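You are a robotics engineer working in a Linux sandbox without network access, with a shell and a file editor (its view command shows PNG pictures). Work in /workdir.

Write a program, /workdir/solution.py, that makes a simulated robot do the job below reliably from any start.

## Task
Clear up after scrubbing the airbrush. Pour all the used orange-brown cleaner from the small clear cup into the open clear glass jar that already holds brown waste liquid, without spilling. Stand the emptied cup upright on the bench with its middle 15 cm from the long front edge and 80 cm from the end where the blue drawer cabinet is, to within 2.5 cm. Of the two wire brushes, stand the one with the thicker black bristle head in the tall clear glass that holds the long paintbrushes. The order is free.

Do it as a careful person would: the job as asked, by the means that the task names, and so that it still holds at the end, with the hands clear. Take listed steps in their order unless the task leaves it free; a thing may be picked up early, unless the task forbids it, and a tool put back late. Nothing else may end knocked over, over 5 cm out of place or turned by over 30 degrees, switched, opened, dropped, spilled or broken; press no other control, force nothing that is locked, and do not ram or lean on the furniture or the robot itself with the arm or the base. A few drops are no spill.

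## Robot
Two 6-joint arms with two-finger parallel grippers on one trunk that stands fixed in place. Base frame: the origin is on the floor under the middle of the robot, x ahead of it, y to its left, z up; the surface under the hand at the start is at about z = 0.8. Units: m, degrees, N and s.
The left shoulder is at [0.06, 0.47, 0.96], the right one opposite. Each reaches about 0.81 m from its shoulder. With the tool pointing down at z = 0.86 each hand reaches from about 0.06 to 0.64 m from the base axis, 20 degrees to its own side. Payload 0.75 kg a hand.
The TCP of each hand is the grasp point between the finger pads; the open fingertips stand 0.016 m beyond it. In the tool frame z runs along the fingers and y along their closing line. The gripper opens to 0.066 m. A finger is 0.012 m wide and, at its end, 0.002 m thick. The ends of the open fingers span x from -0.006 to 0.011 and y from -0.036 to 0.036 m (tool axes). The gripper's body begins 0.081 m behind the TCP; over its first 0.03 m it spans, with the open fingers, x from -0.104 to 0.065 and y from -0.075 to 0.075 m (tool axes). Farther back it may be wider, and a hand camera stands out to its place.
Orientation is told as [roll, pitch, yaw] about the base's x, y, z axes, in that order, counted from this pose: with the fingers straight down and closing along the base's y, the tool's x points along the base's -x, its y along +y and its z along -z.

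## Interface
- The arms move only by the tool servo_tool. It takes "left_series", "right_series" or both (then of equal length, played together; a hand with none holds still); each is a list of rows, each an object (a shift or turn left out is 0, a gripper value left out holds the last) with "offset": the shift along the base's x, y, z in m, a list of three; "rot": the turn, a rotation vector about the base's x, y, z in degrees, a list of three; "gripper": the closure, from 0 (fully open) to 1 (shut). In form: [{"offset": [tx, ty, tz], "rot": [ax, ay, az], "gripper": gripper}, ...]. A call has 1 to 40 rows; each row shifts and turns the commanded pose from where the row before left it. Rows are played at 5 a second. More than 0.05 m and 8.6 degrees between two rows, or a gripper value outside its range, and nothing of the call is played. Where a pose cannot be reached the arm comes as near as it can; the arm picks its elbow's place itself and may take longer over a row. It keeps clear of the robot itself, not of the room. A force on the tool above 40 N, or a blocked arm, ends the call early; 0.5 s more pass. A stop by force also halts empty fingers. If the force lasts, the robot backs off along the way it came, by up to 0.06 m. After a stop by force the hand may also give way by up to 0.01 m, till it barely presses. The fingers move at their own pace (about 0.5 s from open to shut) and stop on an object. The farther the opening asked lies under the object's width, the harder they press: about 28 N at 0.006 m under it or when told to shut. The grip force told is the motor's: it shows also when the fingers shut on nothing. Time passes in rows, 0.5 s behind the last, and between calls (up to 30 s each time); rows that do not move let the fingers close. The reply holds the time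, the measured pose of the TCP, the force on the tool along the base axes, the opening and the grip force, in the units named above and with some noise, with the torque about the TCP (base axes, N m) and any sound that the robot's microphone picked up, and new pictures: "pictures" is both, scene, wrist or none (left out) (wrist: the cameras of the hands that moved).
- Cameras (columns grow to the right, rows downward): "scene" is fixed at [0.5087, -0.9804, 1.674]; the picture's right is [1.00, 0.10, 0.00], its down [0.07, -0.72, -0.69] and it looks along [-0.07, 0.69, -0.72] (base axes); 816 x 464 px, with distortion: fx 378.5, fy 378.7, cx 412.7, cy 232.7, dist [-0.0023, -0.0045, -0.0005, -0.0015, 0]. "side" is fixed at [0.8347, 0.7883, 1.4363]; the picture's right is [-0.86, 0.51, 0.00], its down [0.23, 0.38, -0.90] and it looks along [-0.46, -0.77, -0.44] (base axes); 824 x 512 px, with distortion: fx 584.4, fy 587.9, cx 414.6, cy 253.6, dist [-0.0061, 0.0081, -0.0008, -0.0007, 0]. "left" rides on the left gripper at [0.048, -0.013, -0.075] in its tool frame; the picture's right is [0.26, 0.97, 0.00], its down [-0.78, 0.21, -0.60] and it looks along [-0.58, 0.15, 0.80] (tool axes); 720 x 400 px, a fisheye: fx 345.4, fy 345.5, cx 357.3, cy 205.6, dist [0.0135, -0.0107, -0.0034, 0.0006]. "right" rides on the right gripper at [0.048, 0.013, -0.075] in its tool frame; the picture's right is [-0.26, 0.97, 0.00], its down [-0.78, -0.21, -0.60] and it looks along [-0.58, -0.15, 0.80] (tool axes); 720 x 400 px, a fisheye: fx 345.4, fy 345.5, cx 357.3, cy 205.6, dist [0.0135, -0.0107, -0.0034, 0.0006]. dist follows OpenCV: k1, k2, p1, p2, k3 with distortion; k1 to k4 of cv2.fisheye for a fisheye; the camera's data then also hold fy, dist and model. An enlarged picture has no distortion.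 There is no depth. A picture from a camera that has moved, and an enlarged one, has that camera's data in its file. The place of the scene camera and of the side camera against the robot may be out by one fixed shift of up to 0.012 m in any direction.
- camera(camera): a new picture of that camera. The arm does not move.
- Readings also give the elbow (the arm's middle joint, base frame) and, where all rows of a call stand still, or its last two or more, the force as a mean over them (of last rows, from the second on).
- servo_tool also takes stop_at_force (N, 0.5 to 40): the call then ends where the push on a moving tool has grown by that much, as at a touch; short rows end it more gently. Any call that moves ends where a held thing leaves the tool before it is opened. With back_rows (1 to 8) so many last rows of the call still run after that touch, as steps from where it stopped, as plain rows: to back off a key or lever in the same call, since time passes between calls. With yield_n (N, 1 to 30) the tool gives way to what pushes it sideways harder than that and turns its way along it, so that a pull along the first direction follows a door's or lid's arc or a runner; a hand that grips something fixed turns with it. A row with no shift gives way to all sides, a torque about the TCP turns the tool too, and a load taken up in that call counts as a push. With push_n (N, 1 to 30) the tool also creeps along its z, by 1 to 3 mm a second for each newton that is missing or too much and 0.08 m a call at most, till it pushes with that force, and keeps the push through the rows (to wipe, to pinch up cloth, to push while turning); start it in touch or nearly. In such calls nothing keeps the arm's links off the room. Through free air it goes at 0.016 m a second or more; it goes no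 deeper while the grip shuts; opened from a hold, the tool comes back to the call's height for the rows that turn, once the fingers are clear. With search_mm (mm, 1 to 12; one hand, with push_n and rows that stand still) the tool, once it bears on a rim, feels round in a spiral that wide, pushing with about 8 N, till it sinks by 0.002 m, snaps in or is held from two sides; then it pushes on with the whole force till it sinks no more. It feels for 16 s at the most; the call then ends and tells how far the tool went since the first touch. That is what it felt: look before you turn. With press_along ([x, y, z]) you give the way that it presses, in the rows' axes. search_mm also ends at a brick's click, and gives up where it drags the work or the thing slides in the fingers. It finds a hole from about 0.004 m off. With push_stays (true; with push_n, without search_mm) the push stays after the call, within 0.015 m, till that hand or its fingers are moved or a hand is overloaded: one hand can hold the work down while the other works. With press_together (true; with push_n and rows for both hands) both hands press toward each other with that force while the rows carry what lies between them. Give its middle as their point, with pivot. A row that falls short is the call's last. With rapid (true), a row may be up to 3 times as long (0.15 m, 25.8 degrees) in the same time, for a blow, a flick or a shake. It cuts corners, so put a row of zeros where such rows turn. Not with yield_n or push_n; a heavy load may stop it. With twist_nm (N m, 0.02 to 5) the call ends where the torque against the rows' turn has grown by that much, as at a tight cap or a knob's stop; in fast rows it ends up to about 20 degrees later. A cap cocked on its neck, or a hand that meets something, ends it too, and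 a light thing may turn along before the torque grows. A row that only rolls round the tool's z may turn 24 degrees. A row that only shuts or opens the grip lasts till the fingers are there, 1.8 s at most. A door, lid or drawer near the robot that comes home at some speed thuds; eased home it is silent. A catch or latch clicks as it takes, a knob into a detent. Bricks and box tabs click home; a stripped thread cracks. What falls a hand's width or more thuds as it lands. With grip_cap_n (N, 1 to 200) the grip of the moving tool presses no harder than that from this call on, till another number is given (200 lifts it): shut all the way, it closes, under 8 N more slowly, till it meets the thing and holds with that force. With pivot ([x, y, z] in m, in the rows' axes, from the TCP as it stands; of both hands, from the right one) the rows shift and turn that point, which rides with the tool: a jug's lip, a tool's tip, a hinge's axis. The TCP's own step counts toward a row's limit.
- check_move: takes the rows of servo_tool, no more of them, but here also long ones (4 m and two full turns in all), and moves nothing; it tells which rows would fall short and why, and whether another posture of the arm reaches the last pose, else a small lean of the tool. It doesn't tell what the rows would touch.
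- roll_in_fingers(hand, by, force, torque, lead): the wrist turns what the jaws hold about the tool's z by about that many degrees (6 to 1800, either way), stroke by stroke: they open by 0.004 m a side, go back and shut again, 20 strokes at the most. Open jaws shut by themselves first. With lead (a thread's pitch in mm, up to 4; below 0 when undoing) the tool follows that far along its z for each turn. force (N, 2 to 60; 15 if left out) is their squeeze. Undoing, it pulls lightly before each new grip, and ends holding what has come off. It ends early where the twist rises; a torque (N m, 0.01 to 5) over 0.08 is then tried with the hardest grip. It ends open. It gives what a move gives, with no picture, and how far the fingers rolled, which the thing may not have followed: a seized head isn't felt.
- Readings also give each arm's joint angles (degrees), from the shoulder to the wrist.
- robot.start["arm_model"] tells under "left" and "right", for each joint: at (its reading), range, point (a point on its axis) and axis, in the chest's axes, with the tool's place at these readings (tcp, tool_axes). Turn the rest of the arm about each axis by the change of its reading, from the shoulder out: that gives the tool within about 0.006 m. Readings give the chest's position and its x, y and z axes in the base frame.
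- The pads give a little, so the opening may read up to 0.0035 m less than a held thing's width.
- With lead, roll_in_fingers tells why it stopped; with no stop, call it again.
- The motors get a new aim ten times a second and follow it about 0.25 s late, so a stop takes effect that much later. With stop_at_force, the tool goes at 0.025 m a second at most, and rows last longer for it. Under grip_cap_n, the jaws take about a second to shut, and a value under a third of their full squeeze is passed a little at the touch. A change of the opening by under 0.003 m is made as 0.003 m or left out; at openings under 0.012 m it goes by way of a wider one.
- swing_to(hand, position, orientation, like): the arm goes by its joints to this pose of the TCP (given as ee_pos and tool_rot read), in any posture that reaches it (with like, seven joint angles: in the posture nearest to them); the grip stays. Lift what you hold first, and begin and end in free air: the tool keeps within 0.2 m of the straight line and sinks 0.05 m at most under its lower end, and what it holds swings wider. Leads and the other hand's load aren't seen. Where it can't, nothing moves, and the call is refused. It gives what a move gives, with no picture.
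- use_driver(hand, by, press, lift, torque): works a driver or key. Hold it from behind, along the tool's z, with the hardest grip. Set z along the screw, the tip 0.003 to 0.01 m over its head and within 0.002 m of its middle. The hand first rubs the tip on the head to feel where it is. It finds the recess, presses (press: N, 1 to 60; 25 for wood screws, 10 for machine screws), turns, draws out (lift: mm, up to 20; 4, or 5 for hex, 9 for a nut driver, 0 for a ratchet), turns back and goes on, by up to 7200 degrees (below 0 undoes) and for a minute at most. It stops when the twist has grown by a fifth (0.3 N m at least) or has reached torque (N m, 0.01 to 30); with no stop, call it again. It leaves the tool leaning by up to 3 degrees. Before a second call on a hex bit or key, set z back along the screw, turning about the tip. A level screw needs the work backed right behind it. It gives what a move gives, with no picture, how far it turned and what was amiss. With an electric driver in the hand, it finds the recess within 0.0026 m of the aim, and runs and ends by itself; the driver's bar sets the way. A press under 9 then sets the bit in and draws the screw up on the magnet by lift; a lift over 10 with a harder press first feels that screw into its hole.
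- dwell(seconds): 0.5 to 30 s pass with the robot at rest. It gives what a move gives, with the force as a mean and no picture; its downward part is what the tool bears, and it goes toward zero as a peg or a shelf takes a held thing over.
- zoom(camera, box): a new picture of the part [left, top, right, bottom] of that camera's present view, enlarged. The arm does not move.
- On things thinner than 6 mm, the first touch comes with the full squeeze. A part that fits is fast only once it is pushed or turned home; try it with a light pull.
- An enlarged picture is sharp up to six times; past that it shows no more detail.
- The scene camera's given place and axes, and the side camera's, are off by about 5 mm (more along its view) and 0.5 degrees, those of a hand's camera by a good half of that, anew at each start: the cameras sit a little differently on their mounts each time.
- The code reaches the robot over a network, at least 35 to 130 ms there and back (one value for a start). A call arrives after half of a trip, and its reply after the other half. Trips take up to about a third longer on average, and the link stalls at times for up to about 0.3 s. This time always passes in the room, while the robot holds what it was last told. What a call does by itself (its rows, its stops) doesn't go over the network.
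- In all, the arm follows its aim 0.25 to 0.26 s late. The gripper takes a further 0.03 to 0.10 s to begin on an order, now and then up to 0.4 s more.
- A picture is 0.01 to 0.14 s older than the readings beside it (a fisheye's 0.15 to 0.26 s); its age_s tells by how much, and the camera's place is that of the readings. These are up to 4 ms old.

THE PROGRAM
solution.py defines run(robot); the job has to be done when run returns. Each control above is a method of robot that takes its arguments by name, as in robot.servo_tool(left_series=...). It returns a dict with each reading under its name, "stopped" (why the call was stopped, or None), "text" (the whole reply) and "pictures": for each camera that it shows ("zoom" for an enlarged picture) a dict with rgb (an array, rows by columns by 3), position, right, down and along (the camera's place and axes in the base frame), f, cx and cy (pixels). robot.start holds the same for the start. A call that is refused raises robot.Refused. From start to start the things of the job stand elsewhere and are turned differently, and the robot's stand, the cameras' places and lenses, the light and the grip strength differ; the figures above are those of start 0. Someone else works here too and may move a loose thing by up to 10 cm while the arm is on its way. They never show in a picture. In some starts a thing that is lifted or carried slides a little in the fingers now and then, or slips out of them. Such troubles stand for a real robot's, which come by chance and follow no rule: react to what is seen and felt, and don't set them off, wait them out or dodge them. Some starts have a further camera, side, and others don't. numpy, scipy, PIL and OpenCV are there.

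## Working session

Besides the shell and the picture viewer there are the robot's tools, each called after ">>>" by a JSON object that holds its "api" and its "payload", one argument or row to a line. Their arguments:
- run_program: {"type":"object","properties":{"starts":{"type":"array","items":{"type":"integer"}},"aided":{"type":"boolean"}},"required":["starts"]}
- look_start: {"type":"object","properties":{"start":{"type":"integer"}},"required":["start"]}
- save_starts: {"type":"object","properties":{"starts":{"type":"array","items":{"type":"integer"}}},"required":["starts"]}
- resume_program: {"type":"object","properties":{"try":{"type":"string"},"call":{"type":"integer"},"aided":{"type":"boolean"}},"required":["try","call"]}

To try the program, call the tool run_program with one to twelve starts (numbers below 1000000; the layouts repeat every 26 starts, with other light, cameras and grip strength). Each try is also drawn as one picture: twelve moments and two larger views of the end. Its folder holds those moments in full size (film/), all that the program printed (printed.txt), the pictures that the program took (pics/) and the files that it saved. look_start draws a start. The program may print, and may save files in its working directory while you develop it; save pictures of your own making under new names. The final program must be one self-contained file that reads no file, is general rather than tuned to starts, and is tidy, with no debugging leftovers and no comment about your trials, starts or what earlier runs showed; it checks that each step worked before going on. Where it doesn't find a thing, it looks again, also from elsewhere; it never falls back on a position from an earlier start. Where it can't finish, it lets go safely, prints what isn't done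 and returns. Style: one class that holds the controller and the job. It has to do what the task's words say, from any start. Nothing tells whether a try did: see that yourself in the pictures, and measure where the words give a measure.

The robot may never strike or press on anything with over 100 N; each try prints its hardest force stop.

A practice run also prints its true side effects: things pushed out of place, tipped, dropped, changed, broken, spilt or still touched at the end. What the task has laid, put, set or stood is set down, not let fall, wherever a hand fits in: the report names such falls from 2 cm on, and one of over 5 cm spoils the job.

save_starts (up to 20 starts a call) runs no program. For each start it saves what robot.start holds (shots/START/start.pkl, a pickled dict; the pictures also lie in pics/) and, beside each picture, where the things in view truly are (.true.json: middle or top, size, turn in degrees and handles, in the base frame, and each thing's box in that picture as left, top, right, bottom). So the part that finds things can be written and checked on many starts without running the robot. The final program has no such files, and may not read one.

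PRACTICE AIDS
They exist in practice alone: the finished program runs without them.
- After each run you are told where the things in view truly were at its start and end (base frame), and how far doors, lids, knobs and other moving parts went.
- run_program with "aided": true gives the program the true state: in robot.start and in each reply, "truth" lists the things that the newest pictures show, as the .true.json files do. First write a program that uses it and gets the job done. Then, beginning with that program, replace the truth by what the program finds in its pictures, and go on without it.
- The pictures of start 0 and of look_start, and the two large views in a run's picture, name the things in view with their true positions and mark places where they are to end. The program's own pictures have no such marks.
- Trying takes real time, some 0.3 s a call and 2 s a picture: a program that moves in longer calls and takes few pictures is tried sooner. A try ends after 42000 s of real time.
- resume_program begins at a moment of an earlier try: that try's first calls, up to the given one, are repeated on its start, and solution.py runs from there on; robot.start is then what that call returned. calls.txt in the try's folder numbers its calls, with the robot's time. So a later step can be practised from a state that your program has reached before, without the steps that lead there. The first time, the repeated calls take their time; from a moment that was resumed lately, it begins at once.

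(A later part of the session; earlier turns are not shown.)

```bash
cd /workdir; cat > summ.py <<'E'
import json,pickle,glob,os
for s in sorted(int(x) for x in os.listdir('shots')):
    d=pickle.load(open(f'shots/{s}/start.pkl','rb'))
    t=json.load(open(f'shots/{s}/pics/000_scene.true.json'))['things']
    print('==',s,list(d['pictures']), 'L',d['left_ee_pos'],'R',d['right_ee_pos'],'chest',d['chest position'], 'scene',d['pictures']['scene']['position'], d['pictures']['scene']['f'], d['pictures']['scene']['rgb'].shape, d['pictures']['right']['f'], d['pictures']['right']['rgb'].shape, d['pictures']['right'].get('model'))
    for x in t:
        if x['name'] in('art brush','whole airbrush','air hose','airbrush stand'): continue
        print('   ',{k:v for k,v in x.items() if k!='box'})
E
python3 summ.py
```

```text
== 0 ['scene', 'right', 'left', 'side'] L [0.3976, 0.4704, 1.1361] R [0.3003, -0.1879, 1.1422] chest [-0.0, -0.0, 0.9601] scene [ 0.5087 -0.9804  1.674 ] 378.5 (464, 816, 3) 345.4 (400, 720, 3) fisheye
    {'name': 'small plastic cup', 'centre': [0.667, -0.152, 0.816], 'size': [0.039, 0.039, 0.032], 'yaw': -90.0, 'tilt': 1, 'foot_top_z': [0.8, 0.832]}
    {'name': 'waste jar', 'centre': [0.506, -0.338, 0.847], 'size': [0.072, 0.072, 0.095], 'yaw': -18.0, 'tilt': 0, 'foot_top_z': [0.8, 0.895]}
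    {'name': 'front bench strip', 'top': [0.38, -0.15, 0.8], 'size': [1.1, 0.25], 'yaw': -90.0}
    {'name': 'big cleaning brush', 'centre': [0.412, -0.05, 0.804], 'size': [0.009, 0.008, 0.098], 'yaw': -90.0, 'tilt': 90, 'foot_top_z': [0.8, 0.808]}
    {'name': 'tall glass', 'centre': [0.408, 0.073, 0.875], 'size': [0.064, 0.062, 0.15], 'yaw': -41.0, 'tilt': 0, 'foot_top_z': [0.8, 0.95]}
== 1 ['scene', 'right', 'left', 'side'] L [0.2721, 0.1014, 1.1411] R [0.3076, -0.1761, 1.1422] chest [0.0003, -0.0001, 0.9601] scene [0.7913 0.5582 1.771 ] 531.2 (464, 816, 3) 345.4 (400, 720, 3) fisheye
    {'name': 'small plastic cup', 'centre': [0.667, -0.102, 0.816], 'size': [0.039, 0.039, 0.032], 'yaw': -90.0, 'tilt': 1, 'foot_top_z': [0.8, 0.832]}
    {'name': 'waste jar', 'centre': [0.47, -0.263, 0.847], 'size': [0.072, 0.072, 0.095], 'yaw': 89.0, 'tilt': 0, 'foot_top_z': [0.8, 0.895]}
    {'name': 'front bench strip', 'top': [0.38, -0.1, 0.8], 'size': [1.1, 0.25], 'yaw': -90.0}
    {'name': 'big cleaning brush', 'centre': [0.412, 0.0, 0.804], 'size': [0.009, 0.008, 0.098], 'yaw': -90.0, 'tilt': 90, 'foot_top_z': [0.8, 0.808]}
    {'name': 'tall glass', 'centre': [0.373, 0.141, 0.875], 'size': [0.064, 0.062, 0.15], 'yaw': -173.0, 'tilt': 0, 'foot_top_z': [0.8, 0.95]}
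== 2 ['scene', 'right', 'left', 'side'] L [0.2841, 0.0634, 1.1408] R [0.2619, -0.1245, 1.1416] chest [-0.0001, -0.0001, 0.96] scene [ 0.6273 -0.9195  1.667 ] 385.0 (464, 816, 3) 345.4 (400, 720, 3) fisheye
    {'name': 'small plastic cup', 'centre': [0.667, -0.102, 0.816], 'size': [0.039, 0.039, 0.032], 'yaw': -90.0, 'tilt': 1, 'foot_top_z': [0.8, 0.832]}
    {'name': 'waste jar', 'centre': [0.484, -0.194, 0.847], 'size': [0.072, 0.072, 0.095], 'yaw': 26.0, 'tilt': 0, 'foot_top_z': [0.8, 0.895]}
    {'name': 'front bench strip', 'top': [0.38, -0.1, 0.8], 'size': [1.1, 0.25], 'yaw': -90.0}
    {'name': 'big cleaning brush', 'centre': [0.412, 0.0, 0.804], 'size': [0.009, 0.008, 0.098], 'yaw': -90.0, 'tilt': 90, 'foot_top_z': [0.8, 0.808]}
    {'name': 'tall glass', 'centre': [0.369, 0.095, 0.875], 'size': [0.064, 0.062, 0.15], 'yaw': -36.0, 'tilt': 0, 'foot_top_z': [0.8, 0.95]}
== 3 ['scene', 'right', 'left', 'side'] L [0.2829, 0.0683, 1.1403] R [0.2616, -0.1249, 1.1418] chest [-0.0001, -0.0001, 0.9601] scene [ 0.6855 -0.9098  1.6651] 375.8 (464, 816, 3) 345.4 (400, 720, 3) fisheye
    {'name': 'small plastic cup', 'centre': [0.667, -0.102, 0.816], 'size': [0.039, 0.039, 0.032], 'yaw': -90.0, 'tilt': 1, 'foot_top_z': [0.8, 0.832]}
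    {'name': 'waste jar', 'centre': [0.482, -0.337, 0.847], 'size': [0.072, 0.072, 0.095], 'yaw': 19.0, 'tilt': 0, 'foot_top_z': [0.8, 0.895]}
    {'name': 'front bench strip', 'top': [0.38, -0.1, 0.8], 'size': [1.1, 0.25], 'yaw': -90.0}
    {'name': 'big cleaning brush', 'centre': [0.412, 0.0, 0.804], 'size': [0.009, 0.008, 0.098], 'yaw': -90.0, 'tilt': 90, 'foot_top_z': [0.8, 0.808]}
    {'name': 'tall glass', 'centre': [0.489, 0.252, 0.875], 'size': [0.064, 0.062, 0.15], 'yaw': 12.0, 'tilt': 0, 'foot_top_z': [0.8, 0.95]}
== 4 ['scene', 'right', 'left', 'side'] L [0.2731, 0.0988, 1.1416] R [0.2583, -0.1316, 1.1416] chest [0.0, 0.0001, 0.96] scene [0.8608 0.3237 1.8733] 619.4 (464, 816, 3) 345.4 (400, 720, 3) fisheye
    {'name': 'small plastic cup', 'centre': [0.617, -0.102, 0.816], 'size': [0.039, 0.039, 0.032], 'yaw': -90.0, 'tilt': 1, 'foot_top_z': [0.8, 0.832]}
    {'name': 'waste jar', 'centre': [0.436, -0.242, 0.847], 'size': [0.072, 0.072, 0.095], 'yaw': -148.0, 'tilt': 0, 'foot_top_z': [0.8, 0.895]}
    {'name': 'front bench strip', 'top': [0.33, -0.1, 0.8], 'size': [1.1, 0.25], 'yaw': -90.0}
    {'name': 'big cleaning brush', 'centre': [0.362, 0.0, 0.804], 'size': [0.009, 0.008, 0.098], 'yaw': -90.0, 'tilt': 90, 'foot_top_z': [0.8, 0.808]}
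    {'name': 'tall glass', 'centre': [0.433, 0.252, 0.875], 'size': [0.064, 0.062, 0.15], 'yaw': 72.0, 'tilt': 0, 'foot_top_z': [0.8, 0.95]}
== 5 ['scene', 'right', 'left', 'side'] L [0.2657, 0.1181, 1.1416] R [0.2662, -0.1157, 1.1415] chest [-0.0001, -0.0001, 0.9602] scene [0.5505 0.6022 1.8204] 449.1 (464, 816, 3) 345.4 (400, 720, 3) fisheye
    {'name': 'small plastic cup', 'centre': [0.667, -0.102, 0.816], 'size': [0.039, 0.039, 0.032], 'yaw': -90.0, 'tilt': 1, 'foot_top_z': [0.8, 0.832]}
    {'name': 'waste jar', 'centre': [0.431, -0.213, 0.847], 'size': [0.072, 0.072, 0.095], 'yaw': 114.0, 'tilt': 0, 'foot_top_z': [0.8, 0.895]}
    {'name': 'front bench strip', 'top': [0.38, -0.1, 0.8], 'size': [1.1, 0.25], 'yaw': -90.0}
    {'name': 'big cleaning brush', 'centre': [0.412, 0.0, 0.804], 'size': [0.009, 0.008, 0.098], 'yaw': -90.0, 'tilt': 90, 'foot_top_z': [0.8, 0.808]}
    {'name': 'tall glass', 'centre': [0.472, 0.221, 0.875], 'size': [0.064, 0.062, 0.15], 'yaw': -140.0, 'tilt': 0, 'foot_top_z': [0.8, 0.95]}
== 6 ['scene', 'right', 'left', 'side'] L [0.3974, 0.4694, 1.1367] R [0.2831, -0.2127, 1.1425] chest [0.0, -0.0, 0.96] scene [ 0.9223 -0.7774  1.6567] 425.7 (464, 816, 3) 345.4 (400, 720, 3) fisheye
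    {'name': 'small plastic cup', 'centre': [0.667, -0.102, 0.816], 'size': [0.039, 0.039, 0.032], 'yaw': -90.0, 'tilt': 1, 'foot_top_z': [0.8, 0.832]}
    {'name': 'waste jar', 'centre': [0.507, -0.324, 0.847], 'size': [0.072, 0.072, 0.095], 'yaw': 166.0, 'tilt': 0, 'foot_top_z': [0.8, 0.895]}
    {'name': 'front bench strip', 'top': [0.38, -0.1, 0.8], 'size': [1.1, 0.25], 'yaw': -90.0}
    {'name': 'big cleaning brush', 'centre': [0.412, 0.0, 0.804], 'size': [0.009, 0.008, 0.098], 'yaw': -90.0, 'tilt': 90, 'foot_top_z': [0.8, 0.808]}
    {'name': 'tall glass', 'centre': [0.484, 0.092, 0.875], 'size': [0.064, 0.062, 0.15], 'yaw': 11.0, 'tilt': 0, 'foot_top_z': [0.8, 0.95]}
== 7 ['scene', 'right', 'left', 'side'] L [0.2817, 0.0698, 1.1413] R [0.294, -0.198, 1.142] chest [0.0, -0.0003, 0.9602] scene [ 0.1477 -0.9981  2.0921] 511.8 (464, 816, 3) 345.4 (400, 720, 3) fisheye
    {'name': 'small plastic cup', 'centre': [0.667, -0.102, 0.816], 'size': [0.039, 0.039, 0.032], 'yaw': -90.0, 'tilt': 1, 'foot_top_z': [0.8, 0.832]}
    {'name': 'waste jar', 'centre': [0.447, -0.288, 0.847], 'size': [0.072, 0.072, 0.095], 'yaw': 156.0, 'tilt': 0, 'foot_top_z': [0.8, 0.895]}
    {'name': 'front bench strip', 'top': [0.38, -0.1, 0.8], 'size': [1.1, 0.25], 'yaw': -90.0}
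    {'name': 'big cleaning brush', 'centre': [0.412, 0.0, 0.804], 'size': [0.009, 0.008, 0.098], 'yaw': -90.0, 'tilt': 90, 'foot_top_z': [0.8, 0.808]}
    {'name': 'tall glass', 'centre': [0.498, 0.24, 0.875], 'size': [0.064, 0.062, 0.15], 'yaw': -55.0, 'tilt': 0, 'foot_top_z': [0.8, 0.95]}
== 8 ['scene', 'right', 'left', 'side'] L [0.2845, 0.0597, 1.14] R [0.3018, -0.1851, 1.1425] chest [0.0001, 0.0001, 0.96] scene [0.6559 0.5337 1.7834] 522.5 (464, 816, 3) 345.4 (400, 720, 3) fisheye
    {'name': 'small plastic cup', 'centre': [0.617, -0.152, 0.816], 'size': [0.039, 0.039, 0.032], 'yaw': -90.0, 'tilt': 1, 'foot_top_z': [0.8, 0.832]}
    {'name': 'waste jar', 'centre': [0.427, -0.275, 0.847], 'size': [0.072, 0.072, 0.095], 'yaw': -162.0, 'tilt': 0, 'foot_top_z': [0.8, 0.895]}
    {'name': 'front bench strip', 'top': [0.33, -0.15, 0.8], 'size': [1.1, 0.25], 'yaw': -90.0}
    {'name': 'big cleaning brush', 'centre': [0.362, -0.05, 0.804], 'size': [0.009, 0.008, 0.098], 'yaw': -90.0, 'tilt': 90, 'foot_top_z': [0.8, 0.808]}
    {'name': 'tall glass', 'centre': [0.307, 0.138, 0.875], 'size': [0.064, 0.062, 0.15], 'yaw': 57.0, 'tilt': 0, 'foot_top_z': [0.8, 0.95]}
    {'name': 'airbrush handle', 'centre': [0.557, -0.076, 0.806], 'size': [0.012, 0.012, 0.062], 'yaw': -6.0, 'tilt': 92, 'foot_top_z': [0.799, 0.813]}
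== 9 ['scene', 'right', 'left', 'side'] L [0.2838, 0.0619, 1.1402] R [0.2588, -0.1311, 1.1413] chest [0.0001, 0.0, 0.9601] scene [0.858  0.3275 1.9002] 619.4 (464, 816, 3) 345.4 (400, 720, 3) fisheye
    {'name': 'small plastic cup', 'centre': [0.667, -0.102, 0.816], 'size': [0.039, 0.039, 0.032], 'yaw': -90.0, 'tilt': 1, 'foot_top_z': [0.8, 0.832]}
    {'name': 'waste jar', 'centre': [0.388, -0.234, 0.847], 'size': [0.072, 0.072, 0.095], 'yaw': -41.0, 'tilt': 0, 'foot_top_z': [0.8, 0.895]}
    {'name': 'front bench strip', 'top': [0.38, -0.1, 0.8], 'size': [1.1, 0.25], 'yaw': -90.0}
    {'name': 'big cleaning brush', 'centre': [0.412, 0.0, 0.804], 'size': [0.009, 0.008, 0.098], 'yaw': -90.0, 'tilt': 90, 'foot_top_z': [0.8, 0.808]}
    {'name': 'tall glass', 'centre': [0.459, 0.151, 0.875], 'size': [0.064, 0.062, 0.15], 'yaw': -61.0, 'tilt': 0, 'foot_top_z': [0.8, 0.95]}
== 10 ['scene', 'right', 'left', 'side'] L [0.2816, 0.0712, 1.1406] R [0.3097, -0.1727, 1.1414] chest [0.0002, 0.0002, 0.96] scene [0.942  0.7575 1.9796] 619.4 (464, 816, 3) 345.4 (400, 720, 3) fisheye
    {'name': 'small plastic cup', 'centre': [0.667, -0.152, 0.816], 'size': [0.039, 0.039, 0.032], 'yaw': -90.0, 'tilt': 1, 'foot_top_z': [0.8, 0.832]}
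    {'name': 'waste jar', 'centre': [0.491, -0.232, 0.847], 'size': [0.072, 0.072, 0.095], 'yaw': 144.0, 'tilt': 0, 'foot_top_z': [0.8, 0.895]}
    {'name': 'front bench strip', 'top': [0.38, -0.15, 0.8], 'size': [1.1, 0.25], 'yaw': -90.0}
    {'name': 'big cleaning brush', 'centre': [0.412, -0.05, 0.804], 'size': [0.009, 0.008, 0.098], 'yaw': -90.0, 'tilt': 90, 'foot_top_z': [0.8, 0.808]}
    {'name': 'tall glass', 'centre': [0.451, 0.187, 0.875], 'size': [0.064, 0.062, 0.15], 'yaw': 133.0, 'tilt': 0, 'foot_top_z': [0.8, 0.95]}
== 11 ['scene', 'right', 'left', 'side'] L [0.3966, 0.471, 1.1361] R [0.2791, -0.2184, 1.1422] chest [0.0, -0.0001, 0.96] scene [ 0.6778 -0.9057  1.6995] 382.9 (464, 816, 3) 345.4 (400, 720, 3) fisheye
    {'name': 'small plastic cup', 'centre': [0.617, -0.152, 0.816], 'size': [0.039, 0.039, 0.032], 'yaw': -90.0, 'tilt': 1, 'foot_top_z': [0.8, 0.832]}
    {'name': 'waste jar', 'centre': [0.423, -0.256, 0.847], 'size': [0.072, 0.072, 0.095], 'yaw': -22.0, 'tilt': 0, 'foot_top_z': [0.8, 0.895]}
    {'name': 'front bench strip', 'top': [0.33, -0.15, 0.8], 'size': [1.1, 0.25], 'yaw': -90.0}
    {'name': 'big cleaning brush', 'centre': [0.362, -0.05, 0.804], 'size': [0.009, 0.008, 0.098], 'yaw': -90.0, 'tilt': 90, 'foot_top_z': [0.8, 0.808]}
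    {'name': 'tall glass', 'centre': [0.442, 0.114, 0.875], 'size': [0.064, 0.062, 0.15], 'yaw': -57.0, 'tilt': 0, 'foot_top_z': [0.8, 0.95]}
    {'name': 'spray trigger', 'centre': [0.625, 0.45, 0.897], 'handles': [[0.625, 0.45, 0.9]], 'moves': 'slides', 'axis': [0.0, 0.0, -1.0], 'now': -0.0, 'shut_open': [0.0, 0.003]}
    {'name': 'regulator knob', 'centre': [0.791, 0.4, 0.984], 'handles': [[0.791, 0.4, 0.985]], 'moves': 'turns', 'axis': [0.0, 0.0, -1.0], 'pivot': [0.791, 0.4, 0.972], 'now': 0.0, 'shut_open': [0.0, 280.0]}
    {'name': 'compressor power key', 'centre': [0.786, 0.531, 0.965], 'handles': [[0.784, 0.531, 0.965]], 'moves': 'slides', 'axis': [1.0, 0.0, 0.0], 'now': -0.0, 'shut_open': [0.0, 0.002]}
== 12 ['scene', 'right', 'left', 'side'] L [0.2823, 0.0675, 1.1404] R [0.3017, -0.1856, 1.142] chest [0.0001, 0.0, 0.9598] scene [ 0.4425 -0.9941  1.6036] 381.3 (464, 816, 3) 345.4 (400, 720, 3) fisheye
    {'name': 'small plastic cup', 'centre': [0.667, -0.102, 0.816], 'size': [0.039, 0.039, 0.032], 'yaw': -90.0, 'tilt': 1, 'foot_top_z': [0.8, 0.832]}
    {'name': 'waste jar', 'centre': [0.474, -0.289, 0.847], 'size': [0.072, 0.072, 0.095], 'yaw': -16.0, 'tilt': 0, 'foot_top_z': [0.8, 0.895]}
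    {'name': 'front bench strip', 'top': [0.38, -0.1, 0.8], 'size': [1.1, 0.25], 'yaw': -90.0}
    {'name': 'big cleaning brush', 'centre': [0.412, 0.0, 0.804], 'size': [0.009, 0.008, 0.098], 'yaw': -90.0, 'tilt': 90, 'foot_top_z': [0.8, 0.808]}
    {'name': 'tall glass', 'centre': [0.383, 0.182, 0.875], 'size': [0.064, 0.062, 0.15], 'yaw': -106.0, 'tilt': 0, 'foot_top_z': [0.8, 0.95]}
== 13 ['scene', 'right', 'left', 'side'] L [0.3971, 0.4701, 1.1379] R [0.3014, -0.1851, 1.1423] chest [-0.0, 0.0001, 0.96] scene [ 0.8135 -1.6094  1.8978] 619.4 (464, 816, 3) 345.4 (400, 720, 3) fisheye
    {'name': 'small plastic cup', 'centre': [0.617, -0.102, 0.816], 'size': [0.039, 0.039, 0.032], 'yaw': -90.0, 'tilt': 1, 'foot_top_z': [0.8, 0.832]}
    {'name': 'waste jar', 'centre': [0.309, -0.184, 0.847], 'size': [0.072, 0.072, 0.095], 'yaw': -134.0, 'tilt': 0, 'foot_top_z': [0.8, 0.895]}
    {'name': 'front bench strip', 'top': [0.33, -0.1, 0.8], 'size': [1.1, 0.25], 'yaw': -90.0}
    {'name': 'big cleaning brush', 'centre': [0.362, 0.0, 0.804], 'size': [0.009, 0.008, 0.098], 'yaw': -90.0, 'tilt': 90, 'foot_top_z': [0.8, 0.808]}
    {'name': 'tall glass', 'centre': [0.321, 0.094, 0.875], 'size': [0.064, 0.062, 0.15], 'yaw': -80.0, 'tilt': 0, 'foot_top_z': [0.8, 0.95]}
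    {'name': 'spray trigger', 'centre': [0.625, 0.5, 0.897], 'handles': [[0.625, 0.5, 0.9]], 'moves': 'slides', 'axis': [0.0, 0.0, -1.0], 'now': -0.0, 'shut_open': [0.0, 0.003]}
    {'name': 'regulator knob', 'centre': [0.791, 0.45, 0.984], 'handles': [[0.791, 0.45, 0.985]], 'moves': 'turns', 'axis': [0.0, 0.0, -1.0], 'pivot': [0.791, 0.45, 0.972], 'now': 0.0, 'shut_open': [0.0, 280.0]}
    {'name': 'compressor power key', 'centre': [0.786, 0.581, 0.965], 'handles': [[0.784, 0.581, 0.965]], 'moves': 'slides', 'axis': [1.0, 0.0, 0.0], 'now': -0.0, 'shut_open': [0.0, 0.002]}
    {'name': 'small cleaning brush', 'centre': [0.574, -0.167, 0.803], 'size': [0.028, 0.004, 0.091], 'yaw': -51.0, 'tilt': 90, 'foot_top_z': [0.8, 0.805]}
== 14 ['scene', 'right', 'left', 'side'] L [0.2781, 0.0843, 1.1404] R [0.3005, -0.1874, 1.1419] chest [0.0, -0.0001, 0.96] scene [0.5277 0.7591 1.6427] 413.0 (464, 816, 3) 345.4 (400, 720, 3) fisheye
    {'name': 'small plastic cup', 'centre': [0.667, -0.102, 0.816], 'size': [0.039, 0.039, 0.032], 'yaw': -90.0, 'tilt': 1, 'foot_top_z': [0.8, 0.832]}
    {'name': 'waste jar', 'centre': [0.494, -0.324, 0.847], 'size': [0.072, 0.072, 0.095], 'yaw': 10.0, 'tilt': 0, 'foot_top_z': [0.8, 0.895]}
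    {'name': 'front bench strip', 'top': [0.38, -0.1, 0.8], 'size': [1.1, 0.25], 'yaw': -90.0}
    {'name': 'big cleaning brush', 'centre': [0.412, 0.0, 0.804], 'size': [0.009, 0.008, 0.098], 'yaw': -90.0, 'tilt': 90, 'foot_top_z': [0.8, 0.808]}
    {'name': 'tall glass', 'centre': [0.374, 0.178, 0.875], 'size': [0.064, 0.062, 0.15], 'yaw': -123.0, 'tilt': 0, 'foot_top_z': [0.8, 0.95]}
== 15 ['scene', 'right', 'left', 'side'] L [0.2888, 0.0519, 1.1394] R [0.3124, -0.1667, 1.1419] chest [0.0001, -0.0, 0.96] scene [0.6817 0.4943 1.8429] 507.0 (464, 816, 3) 345.4 (400, 720, 3) fisheye
    {'name': 'small plastic cup', 'centre': [0.617, -0.102, 0.816], 'size': [0.039, 0.039, 0.032], 'yaw': -90.0, 'tilt': 1, 'foot_top_z': [0.8, 0.832]}
    {'name': 'waste jar', 'centre': [0.302, -0.218, 0.847], 'size': [0.072, 0.072, 0.095], 'yaw': 157.0, 'tilt': 0, 'foot_top_z': [0.8, 0.895]}
    {'name': 'front bench strip', 'top': [0.33, -0.1, 0.8], 'size': [1.1, 0.25], 'yaw': -90.0}
    {'name': 'big cleaning brush', 'centre': [0.362, 0.0, 0.804], 'size': [0.009, 0.008, 0.098], 'yaw': -90.0, 'tilt': 90, 'foot_top_z': [0.8, 0.808]}
    {'name': 'tall glass', 'centre': [0.428, 0.171, 0.875], 'size': [0.064, 0.062, 0.15], 'yaw': -82.0, 'tilt': 0, 'foot_top_z': [0.8, 0.95]}
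    {'name': 'airbrush handle', 'centre': [0.557, -0.026, 0.806], 'size': [0.012, 0.012, 0.062], 'yaw': -6.0, 'tilt': 92, 'foot_top_z': [0.799, 0.813]}
    {'name': 'small cleaning brush', 'centre': [0.574, -0.167, 0.803], 'size': [0.028, 0.004, 0.091], 'yaw': -51.0, 'tilt': 90, 'foot_top_z': [0.8, 0.805]}
    {'name': 'air valve', 'centre': [0.586, 0.019, 0.806], 'size': [0.011, 0.011, 0.036], 'yaw': 51.0, 'tilt': 89, 'foot_top_z': [0.8, 0.812]}
== 16 ['scene', 'right', 'left', 'side'] L [0.3969, 0.4697, 1.1372] R [0.2893, -0.2042, 1.1419] chest [0.0, 0.0001, 0.96] scene [ 0.4577 -1.0098  1.5445] 390.3 (464, 816, 3) 345.4 (400, 720, 3) fisheye
    {'name': 'small plastic cup', 'centre': [0.617, -0.102, 0.816], 'size': [0.039, 0.039, 0.032], 'yaw': -90.0, 'tilt': 1, 'foot_top_z': [0.8, 0.832]}
    {'name': 'waste jar', 'centre': [0.353, -0.24, 0.847], 'size': [0.072, 0.072, 0.095], 'yaw': -105.0, 'tilt': 0, 'foot_top_z': [0.8, 0.895]}
    {'name': 'front bench strip', 'top': [0.33, -0.1, 0.8], 'size': [1.1, 0.25], 'yaw': -90.0}
    {'name': 'big cleaning brush', 'centre': [0.362, 0.0, 0.804], 'size': [0.009, 0.008, 0.098], 'yaw': -90.0, 'tilt': 90, 'foot_top_z': [0.8, 0.808]}
    {'name': 'tall glass', 'centre': [0.392, 0.072, 0.875], 'size': [0.064, 0.062, 0.15], 'yaw': -96.0, 'tilt': 0, 'foot_top_z': [0.8, 0.95]}
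    {'name': 'regulator knob', 'centre': [0.791, 0.45, 0.984], 'handles': [[0.791, 0.45, 0.985]], 'moves': 'turns', 'axis': [0.0, 0.0, -1.0], 'pivot': [0.791, 0.45, 0.972], 'now': 0.0, 'shut_open': [0.0, 280.0]}
    {'name': 'compressor power key', 'centre': [0.786, 0.581, 0.965], 'handles': [[0.784, 0.581, 0.965]], 'moves': 'slides', 'axis': [1.0, 0.0, 0.0], 'now': -0.0, 'shut_open': [0.0, 0.002]}
== 17 ['scene', 'right', 'left', 'side'] L [0.2834, 0.0648, 1.14] R [0.2961, -0.1944, 1.1429] chest [-0.0, 0.0, 0.96] scene [ 0.7748 -0.9848  2.1039] 505.3 (464, 816, 3) 345.4 (400, 720, 3) fisheye
    {'name': 'small plastic cup', 'centre': [0.667, -0.152, 0.816], 'size': [0.039, 0.039, 0.032], 'yaw': -90.0, 'tilt': 1, 'foot_top_z': [0.8, 0.832]}
    {'name': 'waste jar', 'centre': [0.351, -0.275, 0.847], 'size': [0.072, 0.072, 0.095], 'yaw': -125.0, 'tilt': 0, 'foot_top_z': [0.8, 0.895]}
    {'name': 'front bench strip', 'top': [0.38, -0.15, 0.8], 'size': [1.1, 0.25], 'yaw': -90.0}
    {'name': 'big cleaning brush', 'centre': [0.412, -0.05, 0.804], 'size': [0.009, 0.008, 0.098], 'yaw': -90.0, 'tilt': 90, 'foot_top_z': [0.8, 0.808]}
    {'name': 'tall glass', 'centre': [0.428, 0.188, 0.875], 'size': [0.064, 0.062, 0.15], 'yaw': -111.0, 'tilt': 0, 'foot_top_z': [0.8, 0.95]}
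== 18 ['scene', 'right', 'left', 'side'] L [0.397, 0.4696, 1.1369] R [0.3097, -0.1727, 1.1417] chest [0.0001, -0.0, 0.96] scene [ 0.5927 -0.7551  1.8382] 367.5 (464, 816, 3) 345.4 (400, 720, 3) fisheye
    {'name': 'small plastic cup', 'centre': [0.667, -0.102, 0.816], 'size': [0.039, 0.039, 0.032], 'yaw': -90.0, 'tilt': 1, 'foot_top_z': [0.8, 0.832]}
    {'name': 'waste jar', 'centre': [0.513, -0.326, 0.847], 'size': [0.072, 0.072, 0.095], 'yaw': -143.0, 'tilt': 0, 'foot_top_z': [0.8, 0.895]}
    {'name': 'front bench strip', 'top': [0.38, -0.1, 0.8], 'size': [1.1, 0.25], 'yaw': -90.0}
    {'name': 'big cleaning brush', 'centre': [0.412, 0.0, 0.804], 'size': [0.009, 0.008, 0.098], 'yaw': -90.0, 'tilt': 90, 'foot_top_z': [0.8, 0.808]}
    {'name': 'tall glass', 'centre': [0.507, 0.148, 0.875], 'size': [0.064, 0.062, 0.15], 'yaw': 133.0, 'tilt': 0, 'foot_top_z': [0.8, 0.95]}
== 19 ['scene', 'right', 'left', 'side'] L [0.3003, 0.4696, 1.1578] R [0.299, -0.1901, 1.1422] chest [0.0001, -0.0001, 0.9601] scene [-0.0807  0.661   1.6496] 434.3 (464, 816, 3) 345.4 (400, 720, 3) fisheye
    {'name': 'small plastic cup', 'centre': [0.617, -0.152, 0.816], 'size': [0.039, 0.039, 0.032], 'yaw': -90.0, 'tilt': 1, 'foot_top_z': [0.8, 0.832]}
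    {'name': 'waste jar', 'centre': [0.389, -0.233, 0.847], 'size': [0.072, 0.072, 0.095], 'yaw': 179.0, 'tilt': 0, 'foot_top_z': [0.8, 0.895]}
    {'name': 'front bench strip', 'top': [0.33, -0.15, 0.8], 'size': [1.1, 0.25], 'yaw': -90.0}
    {'name': 'big cleaning brush', 'centre': [0.362, -0.05, 0.804], 'size': [0.009, 0.008, 0.098], 'yaw': -90.0, 'tilt': 90, 'foot_top_z': [0.8, 0.808]}
    {'name': 'tall glass', 'centre': [0.404, 0.032, 0.875], 'size': [0.064, 0.062, 0.15], 'yaw': -20.0, 'tilt': 0, 'foot_top_z': [0.8, 0.95]}
    {'name': 'airbrush handle', 'centre': [0.557, -0.076, 0.806], 'size': [0.012, 0.012, 0.062], 'yaw': -6.0, 'tilt': 92, 'foot_top_z': [0.799, 0.813]}
== 20 ['scene', 'right', 'left', 'side'] L [0.2845, 0.0592, 1.1395] R [0.2834, -0.2128, 1.1424] chest [0.0001, 0.0001, 0.96] scene [0.7129 0.6206 1.6766] 545.2 (464, 816, 3) 345.4 (400, 720, 3) fisheye
    {'name': 'small plastic cup', 'centre': [0.617, -0.152, 0.816], 'size': [0.039, 0.039, 0.032], 'yaw': -90.0, 'tilt': 1, 'foot_top_z': [0.8, 0.832]}
    {'name': 'waste jar', 'centre': [0.437, -0.155, 0.847], 'size': [0.072, 0.072, 0.095], 'yaw': -57.0, 'tilt': 0, 'foot_top_z': [0.8, 0.895]}
    {'name': 'front bench strip', 'top': [0.33, -0.15, 0.8], 'size': [1.1, 0.25], 'yaw': -90.0}
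    {'name': 'big cleaning brush', 'centre': [0.362, -0.05, 0.804], 'size': [0.009, 0.008, 0.098], 'yaw': -90.0, 'tilt': 90, 'foot_top_z': [0.8, 0.808]}
    {'name': 'tall glass', 'centre': [0.386, 0.043, 0.875], 'size': [0.064, 0.062, 0.15], 'yaw': 145.0, 'tilt': 0, 'foot_top_z': [0.8, 0.95]}
== 21 ['scene', 'right', 'left', 'side'] L [0.3005, 0.4701, 1.1578] R [0.2961, -0.1958, 1.1418] chest [-0.0, 0.0001, 0.96] scene [ 0.4094 -0.9927  1.5855] 391.1 (464, 816, 3) 345.4 (400, 720, 3) fisheye
    {'name': 'small plastic cup', 'centre': [0.667, -0.102, 0.816], 'size': [0.039, 0.039, 0.032], 'yaw': -90.0, 'tilt': 1, 'foot_top_z': [0.8, 0.832]}
    {'name': 'waste jar', 'centre': [0.441, -0.333, 0.847], 'size': [0.072, 0.072, 0.095], 'yaw': 163.0, 'tilt': 0, 'foot_top_z': [0.8, 0.895]}
    {'name': 'front bench strip', 'top': [0.38, -0.1, 0.8], 'size': [1.1, 0.25], 'yaw': -90.0}
    {'name': 'big cleaning brush', 'centre': [0.412, 0.0, 0.804], 'size': [0.009, 0.008, 0.098], 'yaw': -90.0, 'tilt': 90, 'foot_top_z': [0.8, 0.808]}
    {'name': 'tall glass', 'centre': [0.369, 0.073, 0.875], 'size': [0.064, 0.062, 0.15], 'yaw': -81.0, 'tilt': 0, 'foot_top_z': [0.8, 0.95]}
== 22 ['scene', 'right', 'left', 'side'] L [0.2833, 0.0661, 1.143] R [0.2591, -0.1303, 1.1414] chest [0.0001, 0.0001, 0.9601] scene [ 0.8169 -0.8309  2.1712] 493.0 (464, 816, 3) 345.4 (400, 720, 3) fisheye
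    {'name': 'small plastic cup', 'centre': [0.667, -0.102, 0.816], 'size': [0.039, 0.039, 0.032], 'yaw': -90.0, 'tilt': 1, 'foot_top_z': [0.8, 0.832]}
    {'name': 'waste jar', 'centre': [0.442, -0.281, 0.847], 'size': [0.072, 0.072, 0.095], 'yaw': 54.0, 'tilt': 0, 'foot_top_z': [0.8, 0.895]}
    {'name': 'front bench strip', 'top': [0.38, -0.1, 0.8], 'size': [1.1, 0.25], 'yaw': -90.0}
    {'name': 'big cleaning brush', 'centre': [0.412, 0.0, 0.804], 'size': [0.009, 0.008, 0.098], 'yaw': -90.0, 'tilt': 90, 'foot_top_z': [0.8, 0.808]}
    {'name': 'tall glass', 'centre': [0.378, 0.21, 0.875], 'size': [0.064, 0.062, 0.15], 'yaw': 55.0, 'tilt': 0, 'foot_top_z': [0.8, 0.95]}
== 23 ['scene', 'right', 'left', 'side'] L [0.273, 0.0991, 1.1414] R [0.2634, -0.1212, 1.141] chest [-0.0, 0.0001, 0.9601] scene [ 0.6243 -0.7008  1.8862] 377.8 (464, 816, 3) 345.4 (400, 720, 3) fisheye
    {'name': 'small plastic cup', 'centre': [0.667, -0.102, 0.816], 'size': [0.039, 0.039, 0.032], 'yaw': -90.0, 'tilt': 1, 'foot_top_z': [0.8, 0.832]}
    {'name': 'waste jar', 'centre': [0.468, -0.225, 0.847], 'size': [0.072, 0.072, 0.095], 'yaw': -91.0, 'tilt': 0, 'foot_top_z': [0.8, 0.895]}
    {'name': 'front bench strip', 'top': [0.38, -0.1, 0.8], 'size': [1.1, 0.25], 'yaw': -90.0}
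    {'name': 'big cleaning brush', 'centre': [0.412, 0.0, 0.804], 'size': [0.009, 0.008, 0.098], 'yaw': -90.0, 'tilt': 90, 'foot_top_z': [0.8, 0.808]}
    {'name': 'tall glass', 'centre': [0.427, 0.171, 0.875], 'size': [0.064, 0.062, 0.15], 'yaw': -121.0, 'tilt': 0, 'foot_top_z': [0.8, 0.95]}
== 24 ['scene', 'right', 'left', 'side'] L [0.3, 0.4706, 1.1583] R [0.3094, -0.1736, 1.1419] chest [-0.0, 0.0002, 0.9599] scene [0.5034 0.642  1.7909] 422.7 (464, 816, 3) 345.4 (400, 720, 3) fisheye
    {'name': 'small plastic cup', 'centre': [0.667, -0.102, 0.816], 'size': [0.039, 0.039, 0.032], 'yaw': -90.0, 'tilt': 1, 'foot_top_z': [0.8, 0.832]}
    {'name': 'waste jar', 'centre': [0.394, -0.239, 0.847], 'size': [0.072, 0.072, 0.095], 'yaw': -20.0, 'tilt': 0, 'foot_top_z': [0.8, 0.895]}
    {'name': 'front bench strip', 'top': [0.38, -0.1, 0.8], 'size': [1.1, 0.25], 'yaw': -90.0}
    {'name': 'big cleaning brush', 'centre': [0.412, 0.0, 0.804], 'size': [0.009, 0.008, 0.098], 'yaw': -90.0, 'tilt': 90, 'foot_top_z': [0.8, 0.808]}
    {'name': 'tall glass', 'centre': [0.428, 0.139, 0.875], 'size': [0.064, 0.062, 0.15], 'yaw': 22.0, 'tilt': 0, 'foot_top_z': [0.8, 0.95]}
== 25 ['scene', 'right', 'left', 'side'] L [0.3002, 0.4694, 1.1582] R [0.3093, -0.1732, 1.1421] chest [0.0001, -0.0001, 0.9601] scene [0.1703 0.5373 1.8574] 394.1 (464, 816, 3) 345.4 (400, 720, 3) fisheye
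    {'name': 'small plastic cup', 'centre': [0.667, -0.102, 0.816], 'size': [0.039, 0.039, 0.032], 'yaw': -90.0, 'tilt': 1, 'foot_top_z': [0.8, 0.832]}
    {'name': 'waste jar', 'centre': [0.485, -0.257, 0.847], 'size': [0.072, 0.072, 0.095], 'yaw': -168.0, 'tilt': 0, 'foot_top_z': [0.8, 0.895]}
    {'name': 'front bench strip', 'top': [0.38, -0.1, 0.8], 'size': [1.1, 0.25], 'yaw': -90.0}
    {'name': 'big cleaning brush', 'centre': [0.412, 0.0, 0.804], 'size': [0.009, 0.008, 0.098], 'yaw': -90.0, 'tilt': 90, 'foot_top_z': [0.8, 0.808]}
    {'name': 'tall glass', 'centre': [0.43, 0.187, 0.875], 'size': [0.064, 0.062, 0.15], 'yaw': 152.0, 'tilt': 0, 'foot_top_z': [0.8, 0.95]}
```

```bash
cd /workdir; mkdir -p v; cat > mont.py <<'E'
import sys,cv2,numpy as np
def mont(files,out,cols=2,w=None):
    ims=[cv2.imread(f) if isinstance(f,str) else f for f in files]
    if w: ims=[cv2.resize(i,(w,int(i.shape[0]*w/i.shape[1])),interpolation=cv2.INTER_AREA if w<i.shape[1] else cv2.INTER_CUBIC) for i in ims]
    H=max(i.shape[0] for i in ims);W=max(i.shape[1] for i in ims)
    rows=(len(ims)+cols-1)//cols
    M=np.zeros((rows*H,cols*W,3),np.uint8)
    for k,i in enumerate(ims):
        if i.ndim==2: i=cv2.cvtColor(i,cv2.COLOR_GRAY2BGR)
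        r,c=divmod(k,cols);M[r*H:r*H+i.shape[0],c*W:c*W+i.shape[1]]=i
        if isinstance(files[k],str): cv2.putText(M,files[k][-28:],(c*W+3,r*H+12),0,0.4,(0,255,255),1)
    cv2.imwrite(out,M)
if __name__=='__main__':
    mont(sys.argv[4:],sys.argv[1],int(sys.argv[2]),int(sys.argv[3]) or None)
E
python3 mont.py v/a.png 2 0 shots/{1,4,7,13,19,22}/pics/000_scene.png; python3 mont.py v/b.png 2 0 shots/{1,4,13}/pics/000_{right,left}.png
```

```text
(no output)
```

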